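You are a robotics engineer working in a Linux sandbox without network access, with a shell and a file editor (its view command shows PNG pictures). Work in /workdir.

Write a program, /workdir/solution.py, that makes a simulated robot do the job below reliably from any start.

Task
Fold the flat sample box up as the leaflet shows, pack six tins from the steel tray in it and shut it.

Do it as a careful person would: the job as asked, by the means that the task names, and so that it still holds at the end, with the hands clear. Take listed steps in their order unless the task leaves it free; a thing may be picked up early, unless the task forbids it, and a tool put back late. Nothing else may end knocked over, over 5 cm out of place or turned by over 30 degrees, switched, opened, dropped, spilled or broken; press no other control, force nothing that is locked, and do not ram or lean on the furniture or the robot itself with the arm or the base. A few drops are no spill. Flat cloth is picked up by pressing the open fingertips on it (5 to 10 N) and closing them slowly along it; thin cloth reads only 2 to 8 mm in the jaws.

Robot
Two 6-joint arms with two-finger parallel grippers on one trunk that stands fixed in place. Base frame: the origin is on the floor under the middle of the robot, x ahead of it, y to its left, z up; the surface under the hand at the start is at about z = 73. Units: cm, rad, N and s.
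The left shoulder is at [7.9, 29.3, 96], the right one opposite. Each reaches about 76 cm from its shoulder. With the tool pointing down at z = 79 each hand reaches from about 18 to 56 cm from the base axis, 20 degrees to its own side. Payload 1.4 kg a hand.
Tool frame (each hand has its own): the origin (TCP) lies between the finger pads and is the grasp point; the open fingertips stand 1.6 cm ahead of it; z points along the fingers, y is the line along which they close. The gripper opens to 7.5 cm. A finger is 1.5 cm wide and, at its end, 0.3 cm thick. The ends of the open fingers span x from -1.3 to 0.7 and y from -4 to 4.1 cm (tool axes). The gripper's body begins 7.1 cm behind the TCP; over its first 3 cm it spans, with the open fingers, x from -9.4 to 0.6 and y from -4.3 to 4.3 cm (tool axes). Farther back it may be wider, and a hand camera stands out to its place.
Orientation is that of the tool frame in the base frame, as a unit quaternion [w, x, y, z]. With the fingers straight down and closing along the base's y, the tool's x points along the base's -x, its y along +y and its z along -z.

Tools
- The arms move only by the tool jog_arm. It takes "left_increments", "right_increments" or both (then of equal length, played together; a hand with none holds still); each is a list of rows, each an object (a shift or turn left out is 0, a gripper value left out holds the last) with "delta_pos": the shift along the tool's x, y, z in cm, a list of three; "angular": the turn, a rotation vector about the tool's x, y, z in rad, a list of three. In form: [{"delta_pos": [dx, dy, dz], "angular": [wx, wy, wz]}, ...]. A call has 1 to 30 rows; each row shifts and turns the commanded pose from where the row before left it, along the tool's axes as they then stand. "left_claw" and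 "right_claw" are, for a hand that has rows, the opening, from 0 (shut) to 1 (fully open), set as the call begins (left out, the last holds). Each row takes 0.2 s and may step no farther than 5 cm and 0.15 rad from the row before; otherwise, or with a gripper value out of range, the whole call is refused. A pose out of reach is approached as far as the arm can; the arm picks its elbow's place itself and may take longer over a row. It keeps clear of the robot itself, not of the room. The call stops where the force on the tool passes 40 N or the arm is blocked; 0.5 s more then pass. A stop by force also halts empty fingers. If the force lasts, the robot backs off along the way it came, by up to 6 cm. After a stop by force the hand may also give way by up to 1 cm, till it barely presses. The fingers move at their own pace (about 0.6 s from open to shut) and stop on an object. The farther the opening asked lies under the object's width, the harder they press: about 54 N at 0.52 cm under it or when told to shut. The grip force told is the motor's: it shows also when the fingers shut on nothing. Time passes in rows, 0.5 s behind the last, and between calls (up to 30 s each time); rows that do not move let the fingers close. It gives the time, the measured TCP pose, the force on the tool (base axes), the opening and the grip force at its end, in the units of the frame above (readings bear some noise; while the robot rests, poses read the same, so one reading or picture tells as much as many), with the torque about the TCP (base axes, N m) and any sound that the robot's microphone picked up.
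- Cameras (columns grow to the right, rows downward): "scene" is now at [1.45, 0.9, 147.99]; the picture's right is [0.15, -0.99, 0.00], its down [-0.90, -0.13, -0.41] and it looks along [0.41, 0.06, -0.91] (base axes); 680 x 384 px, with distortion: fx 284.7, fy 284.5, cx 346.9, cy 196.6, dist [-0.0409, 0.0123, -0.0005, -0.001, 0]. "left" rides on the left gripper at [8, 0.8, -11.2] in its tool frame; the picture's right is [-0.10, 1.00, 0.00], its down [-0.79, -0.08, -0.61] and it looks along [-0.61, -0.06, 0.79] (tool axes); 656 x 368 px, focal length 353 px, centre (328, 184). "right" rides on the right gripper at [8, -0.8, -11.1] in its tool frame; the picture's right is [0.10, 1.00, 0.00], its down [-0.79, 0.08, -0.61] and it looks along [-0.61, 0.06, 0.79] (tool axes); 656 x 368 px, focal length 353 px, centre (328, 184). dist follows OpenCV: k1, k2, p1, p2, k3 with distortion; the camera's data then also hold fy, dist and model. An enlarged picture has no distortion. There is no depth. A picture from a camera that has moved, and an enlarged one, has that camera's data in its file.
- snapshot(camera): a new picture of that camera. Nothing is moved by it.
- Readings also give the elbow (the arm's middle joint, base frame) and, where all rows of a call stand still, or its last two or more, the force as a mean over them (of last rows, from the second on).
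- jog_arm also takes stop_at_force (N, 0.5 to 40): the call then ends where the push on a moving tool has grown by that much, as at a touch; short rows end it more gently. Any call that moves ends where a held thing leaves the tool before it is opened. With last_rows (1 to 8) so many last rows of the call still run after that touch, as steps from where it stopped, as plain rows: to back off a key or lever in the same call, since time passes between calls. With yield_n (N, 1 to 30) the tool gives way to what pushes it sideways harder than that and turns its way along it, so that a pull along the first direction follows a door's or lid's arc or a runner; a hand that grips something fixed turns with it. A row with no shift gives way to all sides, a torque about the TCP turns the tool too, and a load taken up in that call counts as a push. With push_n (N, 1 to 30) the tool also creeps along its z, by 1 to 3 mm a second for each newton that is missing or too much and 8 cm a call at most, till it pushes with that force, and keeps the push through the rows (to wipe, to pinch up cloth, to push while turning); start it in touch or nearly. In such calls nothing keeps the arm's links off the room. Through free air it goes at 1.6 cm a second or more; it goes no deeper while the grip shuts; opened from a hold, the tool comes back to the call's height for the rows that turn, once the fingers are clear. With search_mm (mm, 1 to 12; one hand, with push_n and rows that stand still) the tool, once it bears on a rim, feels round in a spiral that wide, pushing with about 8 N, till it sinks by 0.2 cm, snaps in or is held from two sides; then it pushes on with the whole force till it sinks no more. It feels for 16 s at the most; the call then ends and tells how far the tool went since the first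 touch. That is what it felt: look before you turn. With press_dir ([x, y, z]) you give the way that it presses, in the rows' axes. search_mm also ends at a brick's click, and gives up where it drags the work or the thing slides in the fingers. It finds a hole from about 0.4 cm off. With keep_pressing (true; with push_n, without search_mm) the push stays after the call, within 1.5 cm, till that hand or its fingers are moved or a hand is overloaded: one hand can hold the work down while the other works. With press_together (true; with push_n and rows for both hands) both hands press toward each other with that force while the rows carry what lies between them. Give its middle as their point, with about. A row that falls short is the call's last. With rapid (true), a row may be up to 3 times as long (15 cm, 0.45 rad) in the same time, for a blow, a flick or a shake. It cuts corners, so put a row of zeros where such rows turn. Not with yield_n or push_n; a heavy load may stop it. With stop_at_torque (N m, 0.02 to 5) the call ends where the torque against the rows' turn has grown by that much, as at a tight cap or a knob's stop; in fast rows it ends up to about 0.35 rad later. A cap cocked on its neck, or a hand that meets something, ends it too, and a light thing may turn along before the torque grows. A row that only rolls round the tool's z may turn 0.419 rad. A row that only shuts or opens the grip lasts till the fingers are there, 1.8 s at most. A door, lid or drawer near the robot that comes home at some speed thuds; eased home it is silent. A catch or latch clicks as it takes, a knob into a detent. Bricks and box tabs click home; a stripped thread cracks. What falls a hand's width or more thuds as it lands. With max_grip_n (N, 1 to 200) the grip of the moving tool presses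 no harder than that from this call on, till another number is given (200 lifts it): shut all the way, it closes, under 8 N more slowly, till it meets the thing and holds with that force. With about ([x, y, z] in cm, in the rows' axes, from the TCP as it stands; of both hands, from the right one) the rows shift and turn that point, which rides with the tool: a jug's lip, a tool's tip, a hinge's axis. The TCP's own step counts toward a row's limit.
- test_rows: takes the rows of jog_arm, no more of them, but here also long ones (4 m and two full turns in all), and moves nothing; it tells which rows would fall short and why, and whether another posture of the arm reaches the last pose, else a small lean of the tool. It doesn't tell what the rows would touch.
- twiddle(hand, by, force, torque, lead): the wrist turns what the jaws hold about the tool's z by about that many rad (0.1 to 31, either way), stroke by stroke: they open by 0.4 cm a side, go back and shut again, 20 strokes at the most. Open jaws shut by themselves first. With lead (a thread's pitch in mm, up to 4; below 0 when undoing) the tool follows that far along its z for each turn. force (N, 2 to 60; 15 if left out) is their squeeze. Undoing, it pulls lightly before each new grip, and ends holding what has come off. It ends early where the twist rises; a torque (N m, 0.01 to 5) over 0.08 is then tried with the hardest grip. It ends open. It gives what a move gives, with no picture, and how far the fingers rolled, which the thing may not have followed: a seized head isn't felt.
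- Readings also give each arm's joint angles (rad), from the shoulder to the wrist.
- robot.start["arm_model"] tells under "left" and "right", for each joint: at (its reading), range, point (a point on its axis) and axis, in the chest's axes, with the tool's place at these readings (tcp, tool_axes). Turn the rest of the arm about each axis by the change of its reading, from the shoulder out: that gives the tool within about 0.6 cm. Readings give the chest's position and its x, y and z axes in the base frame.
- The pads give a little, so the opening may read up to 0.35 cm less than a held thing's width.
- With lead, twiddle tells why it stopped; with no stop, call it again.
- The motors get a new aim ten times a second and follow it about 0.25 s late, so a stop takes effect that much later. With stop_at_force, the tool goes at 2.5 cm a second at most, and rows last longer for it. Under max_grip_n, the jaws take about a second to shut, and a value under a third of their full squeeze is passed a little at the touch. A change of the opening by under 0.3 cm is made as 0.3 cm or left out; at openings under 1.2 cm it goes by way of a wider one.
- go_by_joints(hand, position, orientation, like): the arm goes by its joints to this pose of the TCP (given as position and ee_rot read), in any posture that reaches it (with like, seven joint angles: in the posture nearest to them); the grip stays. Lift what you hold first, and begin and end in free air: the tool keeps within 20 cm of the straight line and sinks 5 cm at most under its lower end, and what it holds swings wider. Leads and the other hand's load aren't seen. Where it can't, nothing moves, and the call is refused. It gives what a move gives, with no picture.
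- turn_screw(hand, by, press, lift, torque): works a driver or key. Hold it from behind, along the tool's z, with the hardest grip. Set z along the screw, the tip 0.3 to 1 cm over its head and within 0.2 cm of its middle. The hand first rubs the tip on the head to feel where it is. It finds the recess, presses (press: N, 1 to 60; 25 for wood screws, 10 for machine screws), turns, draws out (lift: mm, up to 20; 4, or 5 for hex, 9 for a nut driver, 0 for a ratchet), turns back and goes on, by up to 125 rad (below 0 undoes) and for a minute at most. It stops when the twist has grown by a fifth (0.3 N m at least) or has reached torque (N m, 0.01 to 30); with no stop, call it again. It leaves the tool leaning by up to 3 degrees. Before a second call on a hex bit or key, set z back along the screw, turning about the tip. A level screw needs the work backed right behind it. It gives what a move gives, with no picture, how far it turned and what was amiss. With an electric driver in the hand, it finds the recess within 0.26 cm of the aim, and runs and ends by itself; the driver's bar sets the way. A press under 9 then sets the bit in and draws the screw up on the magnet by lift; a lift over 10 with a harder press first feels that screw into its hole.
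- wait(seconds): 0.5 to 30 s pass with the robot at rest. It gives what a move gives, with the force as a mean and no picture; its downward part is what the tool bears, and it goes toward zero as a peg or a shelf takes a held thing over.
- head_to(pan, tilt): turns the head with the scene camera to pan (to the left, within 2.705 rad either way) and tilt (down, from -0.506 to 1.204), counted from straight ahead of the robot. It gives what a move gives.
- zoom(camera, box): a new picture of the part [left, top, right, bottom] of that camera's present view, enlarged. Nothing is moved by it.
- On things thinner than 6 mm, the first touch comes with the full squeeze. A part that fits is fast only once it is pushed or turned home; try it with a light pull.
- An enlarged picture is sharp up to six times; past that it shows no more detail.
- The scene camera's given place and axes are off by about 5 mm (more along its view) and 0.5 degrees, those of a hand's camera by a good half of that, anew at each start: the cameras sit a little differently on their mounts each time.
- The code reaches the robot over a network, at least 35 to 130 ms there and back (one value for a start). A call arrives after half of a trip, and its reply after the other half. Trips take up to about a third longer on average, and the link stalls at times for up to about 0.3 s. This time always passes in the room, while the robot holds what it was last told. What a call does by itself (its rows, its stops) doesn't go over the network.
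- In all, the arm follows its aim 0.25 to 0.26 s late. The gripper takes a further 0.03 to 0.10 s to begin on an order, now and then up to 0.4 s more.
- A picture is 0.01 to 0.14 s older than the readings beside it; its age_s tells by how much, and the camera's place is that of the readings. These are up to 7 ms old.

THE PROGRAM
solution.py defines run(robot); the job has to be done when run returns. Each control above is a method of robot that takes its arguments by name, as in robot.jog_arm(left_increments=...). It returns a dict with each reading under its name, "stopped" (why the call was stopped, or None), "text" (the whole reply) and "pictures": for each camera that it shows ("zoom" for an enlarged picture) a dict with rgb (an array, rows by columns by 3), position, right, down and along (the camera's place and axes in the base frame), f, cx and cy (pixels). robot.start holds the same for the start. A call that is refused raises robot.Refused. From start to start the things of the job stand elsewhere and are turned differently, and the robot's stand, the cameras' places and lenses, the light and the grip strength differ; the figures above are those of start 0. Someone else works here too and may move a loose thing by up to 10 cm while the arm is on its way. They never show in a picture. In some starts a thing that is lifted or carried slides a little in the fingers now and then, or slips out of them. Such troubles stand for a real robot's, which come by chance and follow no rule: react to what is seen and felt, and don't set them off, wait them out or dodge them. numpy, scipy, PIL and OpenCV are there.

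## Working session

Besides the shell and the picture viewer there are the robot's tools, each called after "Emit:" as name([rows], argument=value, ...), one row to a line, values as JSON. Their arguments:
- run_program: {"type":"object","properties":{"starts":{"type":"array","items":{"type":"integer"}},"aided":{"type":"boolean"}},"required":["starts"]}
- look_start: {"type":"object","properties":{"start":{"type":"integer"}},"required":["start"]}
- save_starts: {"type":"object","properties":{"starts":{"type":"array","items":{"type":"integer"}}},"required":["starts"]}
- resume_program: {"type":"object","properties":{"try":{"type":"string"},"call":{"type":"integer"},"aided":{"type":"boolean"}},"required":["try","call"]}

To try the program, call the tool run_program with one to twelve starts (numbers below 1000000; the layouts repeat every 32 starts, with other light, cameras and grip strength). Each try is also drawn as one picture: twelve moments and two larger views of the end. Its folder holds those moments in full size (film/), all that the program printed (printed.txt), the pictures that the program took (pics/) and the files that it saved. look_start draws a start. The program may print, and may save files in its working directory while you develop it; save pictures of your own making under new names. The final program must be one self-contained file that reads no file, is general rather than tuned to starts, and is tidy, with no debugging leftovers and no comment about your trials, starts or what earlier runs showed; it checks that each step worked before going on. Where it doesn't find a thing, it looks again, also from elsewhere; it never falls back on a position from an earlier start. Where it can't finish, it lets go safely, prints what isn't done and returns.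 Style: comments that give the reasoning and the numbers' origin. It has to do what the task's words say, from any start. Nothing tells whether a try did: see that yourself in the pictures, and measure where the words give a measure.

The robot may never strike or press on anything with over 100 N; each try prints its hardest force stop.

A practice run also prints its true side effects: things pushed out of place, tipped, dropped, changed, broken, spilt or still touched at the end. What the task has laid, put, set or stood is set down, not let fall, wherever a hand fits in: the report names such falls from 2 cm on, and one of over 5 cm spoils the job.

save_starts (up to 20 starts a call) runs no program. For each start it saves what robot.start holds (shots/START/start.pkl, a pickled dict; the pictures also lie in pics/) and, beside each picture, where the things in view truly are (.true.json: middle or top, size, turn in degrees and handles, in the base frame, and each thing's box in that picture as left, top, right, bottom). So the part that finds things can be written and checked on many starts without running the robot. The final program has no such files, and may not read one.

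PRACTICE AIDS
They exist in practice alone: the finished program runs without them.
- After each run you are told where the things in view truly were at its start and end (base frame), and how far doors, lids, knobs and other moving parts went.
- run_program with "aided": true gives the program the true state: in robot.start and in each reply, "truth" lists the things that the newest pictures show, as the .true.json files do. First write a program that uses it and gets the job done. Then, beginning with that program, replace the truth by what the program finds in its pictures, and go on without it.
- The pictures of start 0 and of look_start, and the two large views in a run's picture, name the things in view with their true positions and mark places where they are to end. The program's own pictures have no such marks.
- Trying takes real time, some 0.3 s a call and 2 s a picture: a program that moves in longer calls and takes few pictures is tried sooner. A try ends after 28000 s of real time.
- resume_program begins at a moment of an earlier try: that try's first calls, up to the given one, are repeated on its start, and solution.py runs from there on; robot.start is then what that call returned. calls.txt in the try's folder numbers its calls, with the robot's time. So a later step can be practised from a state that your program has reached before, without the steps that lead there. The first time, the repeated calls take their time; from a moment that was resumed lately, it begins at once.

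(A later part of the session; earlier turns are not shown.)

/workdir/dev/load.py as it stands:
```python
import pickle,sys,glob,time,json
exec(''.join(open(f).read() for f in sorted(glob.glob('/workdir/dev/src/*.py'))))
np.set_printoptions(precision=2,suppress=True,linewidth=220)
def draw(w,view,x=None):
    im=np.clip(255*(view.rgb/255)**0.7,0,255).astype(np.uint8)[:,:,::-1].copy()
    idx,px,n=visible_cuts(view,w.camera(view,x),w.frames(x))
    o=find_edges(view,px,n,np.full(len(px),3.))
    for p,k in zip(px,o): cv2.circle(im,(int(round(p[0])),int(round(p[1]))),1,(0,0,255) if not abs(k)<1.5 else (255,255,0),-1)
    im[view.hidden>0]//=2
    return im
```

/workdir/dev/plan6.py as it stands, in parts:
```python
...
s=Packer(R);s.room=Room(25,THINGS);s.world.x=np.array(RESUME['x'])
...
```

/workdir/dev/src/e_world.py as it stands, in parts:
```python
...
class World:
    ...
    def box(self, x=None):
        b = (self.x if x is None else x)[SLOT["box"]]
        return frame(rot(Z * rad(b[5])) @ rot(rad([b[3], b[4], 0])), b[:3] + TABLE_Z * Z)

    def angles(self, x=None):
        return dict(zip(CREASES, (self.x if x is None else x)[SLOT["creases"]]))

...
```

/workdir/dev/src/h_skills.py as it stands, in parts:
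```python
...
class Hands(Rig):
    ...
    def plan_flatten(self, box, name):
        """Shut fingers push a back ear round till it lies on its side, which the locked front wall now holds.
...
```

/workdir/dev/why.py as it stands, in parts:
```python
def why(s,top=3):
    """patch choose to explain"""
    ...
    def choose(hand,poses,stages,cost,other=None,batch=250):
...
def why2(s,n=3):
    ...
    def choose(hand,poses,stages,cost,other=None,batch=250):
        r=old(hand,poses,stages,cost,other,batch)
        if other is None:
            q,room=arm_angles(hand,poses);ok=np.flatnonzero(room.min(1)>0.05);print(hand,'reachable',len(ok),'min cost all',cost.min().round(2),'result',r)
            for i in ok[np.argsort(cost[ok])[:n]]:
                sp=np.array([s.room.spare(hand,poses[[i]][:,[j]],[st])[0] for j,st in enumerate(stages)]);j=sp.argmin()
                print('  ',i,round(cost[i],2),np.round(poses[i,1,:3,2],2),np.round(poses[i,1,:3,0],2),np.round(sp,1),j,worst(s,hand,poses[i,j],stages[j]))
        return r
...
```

```bash
cd /workdir; cat dev/why.py; cat > dev/plan9.py <<'EOF'
from plan6 import *
import types
def spy(self,hand,poses,stages,cost,other=None,batch=250):
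    r=Hands.choose(self,hand,poses,stages,cost,other,batch)
    if r is None: print(hand,len(poses),end=' ');why(self,hand,poses,stages,other)
    return r
s.choose=types.MethodType(spy,s)
print(s.world.angles())
p=s.plan_flatten(s.world.box(),'far back ear')
EOF
python3 dev/plan9.py 2>&1 | sed 's/np.float64//g' | cut -c1-400
```

```text
def why(s,top=3):
    """patch choose to explain"""
    old=s.choose
    def choose(hand,poses,stages,cost,other=None,batch=250):
        r=old(hand,poses,stages,cost,other,batch)
        if r is None:
            q,room=arm_angles(hand,poses);k=room.min(1).argmax()
            ok=np.flatnonzero(room.min(1)>0.05)
            print(hand,'n',len(poses),'reachable',len(ok),'best room',np.round(room[k],2),'q',np.round(q[k,room[k].argmin()],2))
            if len(ok):
                ok=ok[:300];sp=np.array([s.room.spare(hand,poses[ok][:,[j]],[st],other) for j,st in enumerate(stages)]).T
                for i in np.argsort(-sp.min(1))[:top]: print('   ',ok[i],np.round(sp[i],1))
        else: print(hand,'ok',r)
        return r
    s.choose=choose
def worst(s,hand,pose,stage):
    q=arm_angles(hand,pose)[0];b=arm_balls(hand,pose,q,stage.opening);out=[]
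    for name,p in NET.items():
        g=np.where(ON_FINGER&(name in stage.touched),9,p.distance(apply(inverse(stage.frames[name]),b)))-RADII-KEEP;out.append((round(g.min(),2),name,int(g.argmin())))
    for name,sl in list(s.room.things.items())+[('table',s.room.table),('plate',ROBOT_BODY[0])]:
        g=sl.distance(b)-RADII-KEEP
        if name=='plate': g=np.where(ON_HAND,g,99)
        out.append((round(g.min(),2),name,int(g.argmin())))
    return [(float(a),n,(np.round(HAND_BALLS[k,[0,2,5]],1).tolist() if k<len(HAND_BALLS) else 'link')) for a,n,k in sorted(out)[:2]]
def why2(s,n=3):
    old=s.choose
    def choose(hand,poses,stages,cost,other=None,batch=250):
        r=old(hand,poses,stages,cost,other,batch)
        if other is None:
            q,room=arm_angles(hand,poses);ok=np.flatnonzero(room.min(1)>0.05);print(hand,'reachable',len(ok),'min cost all',cost.min().round(2),'result',r)
            for i in ok[np.argsort(cost[ok])[:n]]:
                sp=np.array([s.room.spare(hand,poses[[i]][:,[j]],[st])[0] for j,st in enumerate(stages)]);j=sp.argmin()
                print('  ',i,round(cost[i],2),np.round(poses[i,1,:3,2],2),np.round(poses[i,1,:3,0],2),np.round(sp,1),j,worst(s,hand,poses[i,j],stages[j]))
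        return r
    s.choose=choose
{'front': (89.70474561374803), 'rim': (86.7), 'inner': (92.5), 'back': (0.044248256668402805), 'lid': (0.2424560067014557), 'flap': (96.2), 'far': (88.36296280906659), 'far front ear': (89.6), 'far back ear': (75.5615014166798), 'far wing': (94.7082389644844), 'near': (88.51061085080684), 'near front ear': (89.6), 'near back ear': (81.7675850038795), 'near wing': (92.77009479356099)}
left 100 Traceback (most recent call last):
  File "/workdir/dev/plan9.py", line 9, in <module>
    p=s.plan_flatten(s.world.box(),'far back ear')
  File "<string>", line 1351, in plan_flatten
  File "<string>", line 1268, in best_push
  File "/workdir/dev/plan9.py", line 5, in spy
    if r is None: print(hand,len(poses),end=' ');why(self,hand,poses,stages,other)
                                                 ~~~^^^^^^^^^^^^^^^^^^^^^^^^^^^^^^
TypeError: why() takes from 1 to 2 positional arguments but 5 were given
```

```bash
cd /workdir; cat > dev/plan9.py <<'EOF'
from plan6 import *
why2(s)
p=s.plan_flatten(s.world.box(),'far back ear')
EOF
python3 dev/plan9.py 2>&1 | sed 's/np.float64//g' | cut -c1-400
```

```text
left reachable 0 min cost all 0.0 result None
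right reachable 34 min cost all 0.0 result ((0.8873396159983294), np.int64(0))
   0 0.0 [-0.02  0.34 -0.94] [-1.   -0.06  0.  ] [4.2 3.  3.  3.  3.  2.9 2.9 3.  3.  3. ] 6 [(2.9, 'floor', [0.5, 1.4, -1.0]), (3.19, 'table', [-0.6, 1.4, -1.0])]
   20 0.24 [ 0.07  0.34 -0.94] [-0.98  0.2   0.  ] [4.3 3.  3.  3.  3.  2.9 2.9 3.  3.  3. ] 6 [(2.9, 'floor', [0.5, 1.4, -1.0]), (3.2, 'table', [-0.6, 1.4, -1.0])]
   2 0.24 [ 0.24  0.35 -0.91] [-0.97  0.03 -0.24] [4.2 2.8 2.8 2.8 2.8 2.8 2.8 2.8 2.8 2.8] 6 [(2.76, 'floor', [0.5, 1.4, -1.0]), (3.06, 'table', [0.5, 1.4, -1.0])]
```

```bash
cd /workdir; ls dev dev/src; wc -l dev/src/*; cat dev/mk.sh
```

```text
dev:
an1.py
an2.py
an3.py
e1.py
e10.py
e11.py
e12.py
e13.py
e14.py
e15.py
e16.py
e2.py
e3.py
e4.py
e5.py
e6.py
e7.py
e8.py
e9.py
edge.py
fitc.py
fitk.py
g.sh
kin.py
l.sh
lab.py
lib0.py
lib1.py
load.py
mk.sh
mont.py
pinch.py
plan1.py
plan2.py
plan3.py
plan4.py
plan5.py
plan6.py
plan7.py
plan8.py
plan9.py
reach.py
rect.py
replay.py
res.py
resume.py
selfc.py
selfc2.py
selfc3.py
src
summ.py
tins.py
top.py
tops.py
why.py

dev/src:
a_geom.py
b_card.py
c_view.py
d_arm.py
e_world.py
e_yfind.py
e_zroom.py
f_rig.py
h_skills.py
i_tins.py
   56 dev/src/a_geom.py
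  117 dev/src/b_card.py
  142 dev/src/c_view.py
  101 dev/src/d_arm.py
  220 dev/src/e_world.py
   37 dev/src/e_yfind.py
  162 dev/src/e_zroom.py
  202 dev/src/f_rig.py
  477 dev/src/h_skills.py
  114 dev/src/i_tins.py
 1628 total
#!/bin/bash
# experiment build: dev/mk.sh pinch e9
cd /workdir; cat dev/src/*.py dev/lab.py $(for e in "$@"; do echo dev/$e.py; done) > solution.py; python3 -c "import ast;ast.parse(open('solution.py').read())"
```

```bash
cd /workdir; cat dev/src/h_skills.py
```

```text
# ---------------------------------------------------------------- ways of handling card
YIELD, SET = 15.0, 0.6  # a crease keeps this share of what it was bent beyond so many degrees
FLAT = 12  # a panel lifted by fewer degrees has its edge within a centimetre of the table


def rest_after(angle):
    return SET * max(angle - YIELD, 0)


def points_on(*panels):
    """Places for a fingertip on flat panels, 1.5 cm or more from their edges."""
    grid = np.mgrid[-7.5:8:2.5, -29.8:18:2.5].reshape(2, -1).T
    points = np.vstack([grid[NET[name].outside(grid) < -1.5] for name in panels])
    return np.column_stack([points, np.full(len(points), CARD)])


def front_shape(front, bend):
    """The creases' angles for a bend at the front wall's top: its first crease takes most of it, up to a right angle."""
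    inner = max(min(0.35 * bend, 21), bend - 92)
    return {"front": front, "rim": bend - inner, "inner": inner}


def jaw_turn(out, lean, flip, skew):
    """Tool axes with the jaws closing across a crease; a positive lean points the fingers outward."""
    z = np.sin(rad(lean)) * out - np.cos(rad(lean)) * Z
    y = flip * (np.cos(rad(lean)) * out + np.sin(rad(lean)) * Z)
    return np.column_stack([np.cross(y, z), y, z]) @ rot(Y * rad(skew))


def pinch_states(rest, length, top):
    """One fold of a panel in the jaws: the anchor's distance from the crease, and (lean, opening, angle)s.

    The inner fingertip is pressed on the parent panel, the outer pad takes the
    panel's edge. Under 28 degrees the edge sticks to the pad and leaning the hand
    lifts it. Above that it slides, so shutting lays the panel against the pad,
    and from there the outer fingertip can roll it down toward the anchor.
    """
    reach, height = length * np.cos(rad(rest)), length * np.sin(rad(rest))
    back = min(OPEN - reach - (0.4 if rest < FLAT else 0.6), length + 0.9)
    first = -2.3 if rest < FLAT else 2.0  # a flat edge needs the outer tip down on the table
    states = [(first, back + reach, rest)]
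    if rest < 28:
        for lean in np.linspace(first, 30 if rest < FLAT else 42, 5)[1:]:
            slope = np.arcsin(min((height + 0.1 + back * np.sin(rad(lean))) / length, 0.85))
            states.append((lean, back * np.cos(rad(lean)) + length * np.cos(slope), lean + deg(slope)))
            if states[-1][2] > top:
                break
        return back, states
    # The jaws are quicker than the arm, so they never shut while the hand leans: that would ram the outer tip down.
    lean = np.clip(top - 90, first, 40 if back > 4.3 else 30)
    states += [(first, back + 0.5, 86), (lean, back + 0.5, 86 + 0.6 * lean), (lean, back * np.cos(rad(lean)) + CARD / 2, lean + 90)]
    if back > 4.3 and top > lean + 94:
        top = min(top, deg(np.arccos(max((0.1 - back) / length, -1))))
        for angle in np.linspace(lean + 90, top, 2 + int((top - lean - 90) / 14))[1:]:
            across, up = rolled_tip(back, lean, angle)
            states.append((deg(np.arctan2(up, across)), np.hypot(up, across), angle))
    return back, states


def rolled_tip(back, lean, angle):
    """Where the outer fingertip is, seen from the anchor, when it has rolled the panel on from lying on the leaning pad."""
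    lever = back * np.sin(rad(lean))
    return (back + lever * np.cos(rad(angle)) + CARD / 2 * np.sin(rad(angle)),
            lever * np.sin(rad(angle)) - CARD / 2 * (1 + np.cos(rad(angle))))


class Pinch:
    """The plan of one such fold."""

    def __init__(self, world, name, back, states, hand, along, flip, skew):
        self.world, self.name, self.back, self.states = world, name, back, states
        self.hand, self.along, self.flip, self.skew = hand, along, flip, skew

    def anchor(self, box):
        panel = NET[self.name]
        return apply(box, panel.pivot + self.along * np.abs(panel.axis) - self.back * panel.outward + CARD / 2 * Z)

    def pose(self, box, lean, opening, lift=0.0):
        turn = jaw_turn(box[:3, :3] @ NET[self.name].outward, lean, self.flip, self.skew)
        corner = 0.05 - 0.65 * np.sign(self.skew)
        return frame(turn, self.anchor(box) + lift * Z - turn @ [corner, -self.flip * opening / 2, TIP])


class Push:
    """The plan of a push: the tool's poses and the push's directions in the box frame."""

    def __init__(self, merit, hand, poses, stages, normals):
        self.merit, self.hand, self.poses, self.stages, self.normals = merit, hand, poses, stages, normals


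class Hands(Rig):
    def choose(self, hand, poses, stages, cost, other=None, batch=250):
        """The best candidate by its cost and its room to spare: (merit, index), or None."""
        q, room = arm_angles(hand, poses)
        cost = cost + 0.15 * np.abs(q[:, 0] - self.world.joints[hand]).max(1)
        order = [k for k in np.argsort(cost) if room[k].min() > 0.05]
        best = None
        for first in range(0, len(order), batch):
            some = np.array(order[first:first + batch])
            if best and best[0] > 1 - cost[some[0]] - 0.3:
                break
            spare = self.room.spare(hand, poses[some], stages, other)
            merit = np.where(spare > 0, np.minimum(spare, 1) - cost[some], -np.inf)
            if np.isfinite(merit.max()):
                best = max(best or (-np.inf,), (merit.max(), some[merit.argmax()]))
        return best

    def folded(self, box, **changes):
        return panel_frames({**self.world.angles(), **changes}, box)

    def plan_pinch(self, box, name, length, top, places):
        pair = ("rim", "inner") if name == "rim" else (name,)
        angles = self.world.angles()
        rest = sum(angles[part] for part in pair)
        back, states = pinch_states(rest, length, top)
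        touched = ("table", NET[name].parent, *(other for other in NET if CARRIED[name][list(NET).index(other)]))
        keys = [(states[0][0], OPEN, rest, length + 1.5), (states[0][0], OPEN, rest, 0)] + [(*state, 0) for state in states[-3:]]
        stages = [Stage(opening, self.folded(box, **{part: angle / len(pair) for part in pair}), touched)
                  for _, opening, angle, _ in keys]
        best = None
        for hand in HANDS:
            plans = [Pinch(self.world, name, back, states, hand, along, flip, skew)
                     for along in places for flip in (1, -1) for skew in (0, 12, -12, 25, -25)]
            plans = [plan for plan in plans if plan.anchor(box)[0] > self.room.edge + 1.5]
            if plans:
                poses = np.array([[plan.pose(box, lean, opening, lift) for lean, opening, _, lift in keys] for plan in plans])
                cost = np.array([abs(plan.skew) / (12 if rest < FLAT else 30) + 0.03 * abs(plan.along - places[0]) for plan in plans])
                found = self.choose(hand, poses, stages, cost)
                if found and (best is None or found[0] > best[0]):
                    best = found[0], plans[found[1]]

    def pinch(self, plan, length, press=False):
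        hand, (first, width, rest) = plan.hand, plan.states[0]
        claw = hand + "_claw"
        hover = length * np.sin(rad(rest)) + 1.5
        self.travel(hand, plan.pose(self.world.box(), first, OPEN, hover), OPEN)
        self.check(hand)
        box = self.world.box()
        anchor, start = plan.anchor(box), plan.pose(box, first, OPEN)
        # The anchor holds by friction, about half of its load; a flat edge needs the most squeeze.
        force, squeeze = (26 if plan.name == "flap" else 22, 16) if rest < FLAT else (26, 9) if rest < 28 else (22, 12)
        self.move(hand, [shifted(start, hover * Z), shifted(start, 0.6 * Z)], speed=7)
        inward = -box[:3, :3] @ NET[plan.name].outward
        found = self.bear_down(hand, start, anchor, force, (inward, 2.0) if rest < FLAT else None) @ inverse(start)

        def pressing(lean, opening, load, beside=0.0):
            return self.command(hand, found @ plan.pose(box, lean, opening), -load * Z, anchor - beside * inward)

        if rest < 28:
            # The first touch passes the limit by some 5 N, which would drag the anchor.
            self.set_jaws(hand, width - 1.2, squeeze if rest < FLAT else 5)
            self.play({hand: [pressing(lean, opening, force) for lean, opening, _ in plan.states[1:]]}, 8,
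                      **{claw: (plan.states[-1][1] - 2.5) / OPEN}, max_grip_n=squeeze)
        else:
            lean, opening, _ = plan.states[2]
            self.play({hand: [pressing(first, opening, force)] * 2}, 7, **{claw: opening / OPEN}, max_grip_n=squeeze)
            self.play({hand: [pressing(share * lean, opening, force) for share in (0.4, 0.7, 1)]}, 7)
            for lean, opening, angle in plan.states[3:]:
                self.play({hand: [pressing(lean, opening, 24 if angle < 135 else 28, 0.5)] * 2}, 6,
                          **{claw: (opening - 0.12) / OPEN}, max_grip_n=20)
                self.peek(hand, 98)
            # From 138 degrees a side's ears wedge on the card; the outer tip alone presses it on to about 150.
            for angle, tilt, load in ((150, 20, 20), (158, 12, 26), (166, 4, 30)) if press else ():
                across, up = rolled_tip(plan.back, 40, angle)
                pose, goal = found @ plan.pose(box, tilt, opening), apply(found, anchor - across * inward + up * Z)
                pose = shifted(pose, goal - apply(pose, [0, plan.flip * opening / 2, TIP]))
                self.play({hand: [self.command(hand, pose, load * (0.15 * inward - Z), goal)] * 2}, 5)
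        self.peek(hand, 99)
        # The jaws ease off before the anchor lets go, or the springing panel would drag the card along.
        # They are quicker than the arm, so opening all the way at once would ram the lower tip down.
        lean, eased = 30 if press else plan.states[-1][0], min(self.world.opening[hand] + 1.2, OPEN)
        self.play({hand: [pressing(lean - 4, eased, 8)]}, 25, **{claw: eased / OPEN})
        self.play({hand: [pressing(min(lean, 20), OPEN, 5), pressing(4, OPEN, 4), pressing(4, OPEN, 0),
                          self.command(hand, plan.pose(box, 4, OPEN, length + 1.5))]}, 14, **{claw: 1.0})
        return plan.states[-1][2]

    def plan_hold(self, box, hand, points, stages, other, touched=()):
        """At which of these points (box frame) this hand can press, near the floor's middle and clear of the other hand's work."""
        away = np.linalg.norm(points[:, :2] * [2, 1], axis=1)
        points = apply(box, points)
        points, away = (a[points[:, 0] > self.room.edge + 2.5] for a in (points, away))
        turns = leanings((0, 15, 30, 42), 12, 8)
        tips = finger_edges(0)
        lowest = tips[(turns[:, 2] @ tips.T).argmin(1)]
        turns, lowest = turns[lowest[:, 2] > 1.5], lowest[lowest[:, 2] > 1.5]
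        down = frames_of(turns, points[:, None] - np.einsum("cij,cj->ci", turns, lowest)).reshape(-1, 4, 4)
        cost = np.arccos(-down[:, 2, 2].clip(-1, 1)) + 0.04 * np.repeat(away, len(turns))
        poses = np.repeat(down[:, None], len(stages) + 1, 1)
        poses[:, 0, 2, 3] += 3
        lying = [name for name in NET if all(stage.frames[name][2, 2] > 0.999 for stage in stages)]
        found = self.choose(hand, poses, [Stage(0, stage.frames, ("table", "tin", *lying, *touched)) for stage in stages[:1] + stages], cost, other)
        return found and (found[0], inverse(box) @ down[found[1]])

    def hold(self, hand, place, force):
        """Press the card on the table with shut fingers, at a pose given in the box frame."""
        self.travel(hand, shifted(self.world.box() @ place, 3 * Z), 0)
        self.check(hand)
        pose = self.world.box() @ place
        self.move(hand, shifted(pose, 0.5 * Z), speed=7)
        self.held[hand] = self.bear_down(hand, pose, apply(pose, TIP * Z), force)

    def unhold(self, hand):
        self.move(hand, [self.held[hand], shifted(self.held.pop(hand), 3 * Z)], speed=8)

    def following(self, box, name, point, shapes, turns, openings, sides=(1, -1), touched=(), care=0.03):
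        """Fingertips come down beside a panel and follow its outer face through some shapes.

        Turns holds, for each candidate, the tool's orientation in each shape. Gives
        the candidates' poses, the stages, the pushes' directions, and a cost for
        meeting the panel with the finger's side rather than its tip.
        """
        frames = [self.folded(box, **shape) for shape in shapes]
        turns = np.broadcast_to(turns, (len(turns), len(shapes), 3, 3))
        poses, up = (np.stack(column, 1) for column in
                        zip(*(touching(turns[:, k], at[name], name, point, -1, openings[k], sides) for k, at in enumerate(frames))))
        normals = [at[name][:3, 2] for at in frames]
        poses = np.concatenate([poses[:, :1], poses], 1)
        poses[:, :2, :3, 3] -= 1.2 * unit(normals[0] * [1, 1, 0])
        lowest = (poses[:, 1, 2, :3] @ finger_edges(openings[0]).T).min(1) + poses[:, 1, 2, 3] - TABLE_Z
        poses[:, :2, 2, 3] += np.maximum(0.35 - lowest, 0)[:, None] + [2, 0]
        poses[:, 0, :3, 3] -= 3.5 * poses[:, 0, :3, 2]
        cost = (care * up).sum(1) + np.maximum(0.35 - lowest, 0)
        stages = [Stage(opening, at, (name, *touched)) for opening, at in zip(openings, frames)]
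        stages[0].touched += ("table",)
        return poses, [Stage(openings[0], frames[0]), *stages], [normals[0], *normals], cost

    def best_push(self, box, hand, poses, stages, normals, cost):
        found = self.choose(hand, poses, stages, cost)
        return found and Push(found[0], hand, inverse(box) @ poses[found[1]], stages, np.array(normals) @ box[:3, :3])

    def with_holder(self, box, pushes, points, stays=None):
        """The best of these pushes for which the other hand can hold the card: (push, the holder's pose)."""
        best = None
        for push in sorted(filter(None, pushes), key=lambda push: -push.merit)[:3]:
            stages = push.stages[:stays]
            sweep = np.array([arm_balls(push.hand, pose, arm_angles(push.hand, pose)[0], stage.opening)
                              for pose, stage in zip(box @ push.poses, stages)])
            some = stages[:1] + stages[::-2][::-1]
            found = self.plan_hold(box, OTHER[push.hand], points, some, sweep)
            if found and (best is None or found[0] + push.merit > best[0]):
                best = found[0] + push.merit, (push, found[1])

    def gripping(self, box, name, way, points, shapes, opening, touched=()):
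        """A hand comes from a direction (of the flat net), takes a panel by its faces and leads it through shapes.

        Points gives the grip's place for each of the hand's two ways round. The
        first shape is the present one, the last but one is passed on the way
        back, and in the last the jaws let go. Gives the best plan for each hand.
        """
        options = [(flip, skew) for flip in (1, -1) for skew in (0, 12, -12, 24, -24)]
        grips = np.array([frame(axes(-way, flip * np.cross(Z, way)) @ rot(Y * rad(skew)), [*points[flip], CARD / 2])
                          for flip, skew in options])
        frames = [self.folded(box, **shape) for shape in shapes[:1] + shapes + shapes[-1:]]
        poses = np.stack([at[name] @ grips for at in frames], 1)
        poses[:, :2, :3, :3] = poses[:, 2:3, :3, :3]
        for k in (0, -1):
            poses[:, k, :3, 3] += 4.2 * frames[k][name][:3, :3] @ way
        stages = [Stage(width, at, (name, NET[name].parent, *touched))
                  for width, at in zip([opening] * 2 + [CARD] * (len(shapes) - 2) + [2.0] * 2, frames)]
        cost = np.array([abs(skew) / 30 + opening / 7 for _, skew in options])
        return [self.best_push(box, hand, poses, stages, [Z] * len(stages), cost) for hand in HANDS]

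    def turn(self, plan):
        hand = plan.hand
        self.travel(hand, self.world.box() @ plan.poses[0], plan.stages[0].opening)
        self.check(hand)
        poses = self.world.box() @ plan.poses
        self.move(hand, poses[:2], speed=7)
        self.move(hand, [between(poses[1], poses[2], share) for share in (0.25, 0.5, 0.75, 1, 1)], opening=0, grip=30)
        self.peek(hand, 30)
        self.move(hand, poses[3:-3], speed=8)
        self.peek(hand, 32)
        self.move(hand, poses[-3:-1], speed=10)
        self.set_jaws(hand, plan.stages[-1].opening, rows=2)
        self.move(hand, poses[-1], speed=10)

    def plan_ear(self, box, name, top):
        """One hand takes an ear from above and turns it about its crease, while the other holds the card.

        A folded side is soft: a mere push on an ear leans it in by 14 degrees, and the
        ear's corner then jams on the card below. The grip keeps the side as it stands.
        To spare the wrist's roll, the open jaws may come down turned ahead of the ear.
        """
        angles, side = self.world.angles(), NET[name].parent
        signs, after = np.sign(NET[name].outline[0]), rest_after(top) - 8
        # With the fingers' slanted edges toward the crease, the grip lies farther out on the ear.
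        points = {flip: signs * (13.5, EAR_V + 3.6 + 0.9 * flip * signs.prod()) for flip in (1, -1)}
        plans = []
        for lead in (0, 18, 36):
            shapes = [{}] + [{side: min(angles[side], 84), name: angle} for angle in np.linspace(angles[name] + lead, top, 7)]
            shapes += [{side: 86, name: (top + after) / 2}, {side: 86, name: after}]
            plans += self.gripping(box, name, signs[0] * X, points, shapes, 2.6 + lead / 18)
        return self.with_holder(box, plans, points_on("inner", "front", "lid", "back", "floor"))

    def plan_flatten(self, box, name):
        """Shut fingers push a back ear round till it lies on its side, which the locked front wall now holds.

        The rising back wall meets an ear's lower edge, and below 85 degrees it
        does so within the friction's cone. No grip turns an ear far enough for that.
        """
        signs, rest = np.sign(NET[name].outline[0]), self.world.angles()[name]
        shapes = [{}] + [{name: angle} for angle in (*np.linspace(rest + 15, 176, 5), 135, 95, 75)]
        shares = np.interp([rest] + [shape[name] for shape in shapes[1:]], (rest, 176), (0, 1))
        options = [(first, last, lean, flip, skew) for first, last in ((90, 180), (105, 165), (120, 150), (90, 135), (135, 180))
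                   for lean in (20, 8) for flip in (1, -1) for skew in (0, 15, -15, 30, -30)]
        turns = np.array([[jaw_turn(box[:3, :3] @ rot(Z * rad(first + share * (last - first)) * signs.prod()) @ (-signs[0] * X), lean, flip, skew)
                           for share in shares] for first, last, lean, flip, skew in options])
        poses, stages, normals, cost = self.following(box, name, signs * (13, 10.9), shapes, turns, [0] * len(shapes), touched=(NET[name].parent,))
        cost += np.array([abs(skew) / 70 + (90 - last + first) / 150 for first, last, _, _, skew in options])
        pushes = [self.best_push(box, hand, poses, stages, normals[:-3], cost) for hand in HANDS]
        return self.with_holder(box, pushes, points_on("floor", "back", "lid"))

    def plan_bend(self, box, top):
        """One hand takes the inner wall and bends it over, while the table bears the foot of the leaning front wall."""
        angles = self.world.angles()
        front, rest = angles["front"], angles["rim"] + angles["inner"]
        low, after = min(front, 32), rest_after(top - YIELD)
        course = list(zip(np.linspace(front, low, 6), np.linspace(rest, top, 6))) + [(low + 4, (top + after) / 2), (front - 4, after)]
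        plans = self.gripping(box, "inner", Y, dict.fromkeys((1, -1), (0, 16.8)), [{}] + [front_shape(*step) for step in course], 3.0)
        return max(filter(None, plans), key=lambda plan: plan.merit, default=None)

    def plan_scoop(self, box):
        """Shut fingers go under the inner wall's lifted edge and push the front wall upright by it.

        The front crease has the longest lever, so it yields while the others only spring by 30 degrees.
        """
        angles = self.world.angles()
        front, rest = angles["front"], angles["rim"] + angles["inner"]
        rising = [(angle, rest + 27) for angle in np.linspace(front + 8, 88, 5)]
        shapes = [{}] + [front_shape(*step) for step in rising + [(66, rest + 12), (40, rest - 4)]]
        options = [(first, last, flip, skew) for first in (-35, -45) for last in (-25, -35, -45) for flip in (1, -1) for skew in (0, 12, -12, 22, -22)]
        turns = np.array([[jaw_turn(box[:3, 1], first + share * (last - first), flip, skew) for share in (0, 0, 0.25, 0.5, 0.75, 1, 1, 1)]
                          for first, last, flip, skew in options])
        poses, stages, normals, cost = self.following(box, "inner", (0, 16.7), shapes, turns, [0] * len(shapes), touched=("rim", "front"))
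        cost += np.array([abs(skew) / 70 for *_, skew in options])
        return self.with_holder(box, [self.best_push(box, hand, poses, stages, normals[:-2], cost) for hand in HANDS], points_on("floor"))

    def plan_roll(self, box):
        """Open jaws go astride the front wall: one finger takes the inner wall over the ears and down, the other backs the wall."""
        # The front wall's angle, the bend at its top, the share left of the first lean, and the opening.
        course = [(64, 66, 1, 4.4), (75, 78, 1, 4.4), (80, 92, 0.9, 4.2), (85, 110, 0.65, 3.7), (88, 130, 0.3, 3.2), (90, 150, 0, 2.4)]
        shapes = [{}] + [front_shape(*step[:2]) for step in course]
        square = dict.fromkeys(("near", "far", "near front ear", "far front ear"), 90)
        for shape in shapes[-4:]:  # by then the wall's top has pressed the ears down
            shape.update(square)
        options = [(first, last, skew) for first in (-42, -32) for last in (0, -7) for skew in (0, 12, -12, 22, -22)]
        cost = np.array([abs(first + 42) / 40 + abs(last) / 15 + abs(skew) / 70 for first, last, skew in options])
        done = self.folded(box, **front_shape(90, 180), **square)
        touched = ("front", "rim", "inner", "near front ear", "far front ear")
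        pushes = []
        for flip in (1, -1):
            turns = np.array([[jaw_turn(box[:3, 1], last + step[2] * (first - last), flip, skew) for step in course[:1] + course]
                              for first, last, skew in options])
            poses, stages, normals, _ = self.following(box, "inner", (0, 15.9), shapes, turns, [step[3] for step in course[:1] + course], (-flip,), touched)
            shut = frames_of(turns[:, -1], apply(box, [0, 7.3, 1.4]) - TIP * turns[:, -1, :, 2])
            drawn = frames_of(turns[:, -1], shut[:, :3, 3] - 6 * turns[:, -1, :, 2])
            poses = np.concatenate([poses, shut[:, None], drawn[:, None]], 1)
            pushes += [self.best_push(box, hand, poses, stages + [Stage(1, done, touched), Stage(3, done, touched)], normals, cost) for hand in HANDS]
        return self.with_holder(box, pushes, points_on("floor"))

    def plan_lift(self, box, tins):
        """One hand lifts the flat lid by its standing flap, so that a finger can get under it afterwards."""
        flap = self.world.angles()["flap"]
        shapes = [{}] + [{"back": back, "lid": min(back, 11), "flap": flap - min(back, 4)} for back in (0, 8, 18, 29, 40, 26)]
        plans = self.gripping(box, "flap", -Y, dict.fromkeys((1, -1), (0, -30.3)), shapes + [{"back": 13}], 3.0)
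        return self.with_holder(box, plans, tins)

    def plan_close(self, box, tins, course, stays):
        """Shut fingers push the lid's outer face through a course of the back wall's and the lid's angles."""
        shapes = [{}] + [{"back": back, "lid": lid} for back, lid in course]
        shares = np.interp([0] + [back + lid for back, lid in course], (100, 170), (0, 1))
        options = [(first, last, flip, skew) for first in (45, 35) for last in (0, 15, 30) for flip in (1, -1) for skew in (0, 15, -15, 30, -30)]
        turns = np.array([[jaw_turn(box[:3, 1], first + share * (last - first), flip, skew) for share in shares]
                          for first, last, flip, skew in options])
        poses, stages, normals, cost = self.following(box, "lid", (0, -24.5), shapes, turns, [0] * len(shapes), touched=("flap",), care=0.01)
        cost += np.array([abs(skew) / 70 + (45 - first) / 30 + last / 100 for first, last, _, skew in options])
        pushes = [self.best_push(box, hand, poses, stages, normals, cost) for hand in HANDS]
        return self.with_holder(box, pushes, tins, stays)

    def push(self, push, alone=None):
        """Run a push up to its last pose under load. The other hand holds the card, if need be only till the step alone."""
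        hand = push.hand
        self.travel(hand, self.world.box() @ push.poses[0], push.stages[0].opening)
        self.check(hand)
        box = self.world.box()
        poses, normals = box @ push.poses, push.normals @ box[:3, :3].T
        self.move(hand, poses[:2], speed=7)
        for k in range(2, len(normals)):
            if k == alone:
                self.unhold(OTHER[hand])
                self.travel(OTHER[hand], PARKED[OTHER[hand]])
            for _ in range(2):
                self.steer({hand: poses[k]}, **{hand + "_claw": push.stages[k].opening / OPEN}, max_grip_n=30)
                lag = (apply(poses[k], TIP * Z) - apply(self.world.tool(hand), TIP * Z)) @ normals[k]
                if lag < (0.35 if k == len(normals) - 1 else 0.8):
                    break
            self.peek(hand, k)
        return poses

    def squeeze_front(self, hand, shut, drawn):
        """From the end of the roll, shut the jaws on the double wall so that its tabs go home."""
        self.unhold(OTHER[hand])
        self.peek(hand, 21)
        self.move(hand, [shut] * 6, speed=5, opening=0, grip=50)
        self.peek(hand, 22)
        self.set_jaws(hand, 3)
        self.peek(hand, 23)
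        self.move(hand, drawn, speed=8)

    def plan_slide(self, box, goal):
        """A hand takes a standing side by its faces and slides the box to the goal."""
        angles, best = self.world.angles(), None
        course = [between(box, goal, share) for share in np.linspace(0, 1, 7)]
        if not all(self.room.has_room_for(self.folded(at), 0.3) for at in course[1:]):
            return None
        frames = self.folded(np.eye(4))
        for name in [name for name in ("near", "far") if angles[name] > 45]:
            out, normal = frames[name][:3, :3] @ NET[name].outward, frames[name][:3, 2]
            options = [(along, flip, skew) for along in (0, 3, -3) for flip in (1, -1) for skew in (0, 20, -20, 35, -35)]
            grips = np.array([frame(axes(-out, flip * Y) @ rot(Y * rad(skew)),
                                    apply(frames[name], NET[name].pivot + 3.6 * NET[name].outward + along * Y))
                              for along, flip, skew in options])
            drawn = grips.copy()
            drawn[:, :3, 3] += 4.5 * out
            poses = np.stack([box @ drawn, *(at @ grips for at in course), goal @ drawn], 1)
            stages = [Stage(3.5, self.folded(at), (name,)) for at in (box, *course, goal)]
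            for hand in HANDS:
                found = self.choose(hand, poses, stages, np.array([abs(skew) / 50 + abs(along) / 20 for along, _, skew in options]))
                if found and (best is None or found[0] > best[0]):
                    best = found[0], (hand, grips[found[1]], drawn[found[1]])

    def slide(self, hand, grip, drawn, goal):
        self.travel(hand, self.world.box() @ drawn, 3.5)
        self.check(hand)
        box = self.world.box()
        if OTHER[hand] not in self.held:
            self.travel(OTHER[hand], PARKED[OTHER[hand]])
        self.move(hand, [box @ drawn, box @ grip], speed=7)
        self.set_jaws(hand, 0, 25, rows=5)
        self.move(hand, [between(box, goal, share) @ grip for share in np.linspace(0, 1, 7)[1:]], speed=7)
        self.set_jaws(hand, 3.5)
        self.move(hand, goal @ drawn, speed=8)
        self.world.put_box(goal, 1.0, 5)

    def let_go(self):
        """After a mishap: ease off, open the jaws a little and draw back along the fingers."""
        for hand in sorted(set(HANDS) - self.carrying, key=lambda hand: hand in self.held):
            tool = self.world.tool(hand)
            if self.held.pop(hand, None) is not None or tool[2, 3] < TABLE_Z + 17:
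                opening = self.world.opening[hand]
                drawn = [shifted(tool, far * (0.4 * Z - tool[:3, 2])) for far in (0.2, 2, 5)]
                for poses in (drawn[:1], drawn[1:]):
                    with suppress(Trouble):
                        self.move(hand, poses, speed=7, opening=opening + 1.6 if opening > 0.1 else 0)

    def arrange(self, planner, best=(40, -22.5, 6)):
        """A plan for a step. Where the box lies badly for it, it is first slid to the nearest better place."""
        for _ in range(4):
            box = self.world.box()
            plan = planner(box)
            if plan:
                return plan
            for goal in self.room.places(best):
                if self.room.has_room_for(self.folded(goal), 0.5) and planner(goal):
                    way = self.plan_slide(box, goal)
                    if way:
                        self.slide(*way, goal)
                        self.check(way[0], 1.0)
                        break
            else:
                break
        raise Trouble("the hands can't reach the box for this")
```

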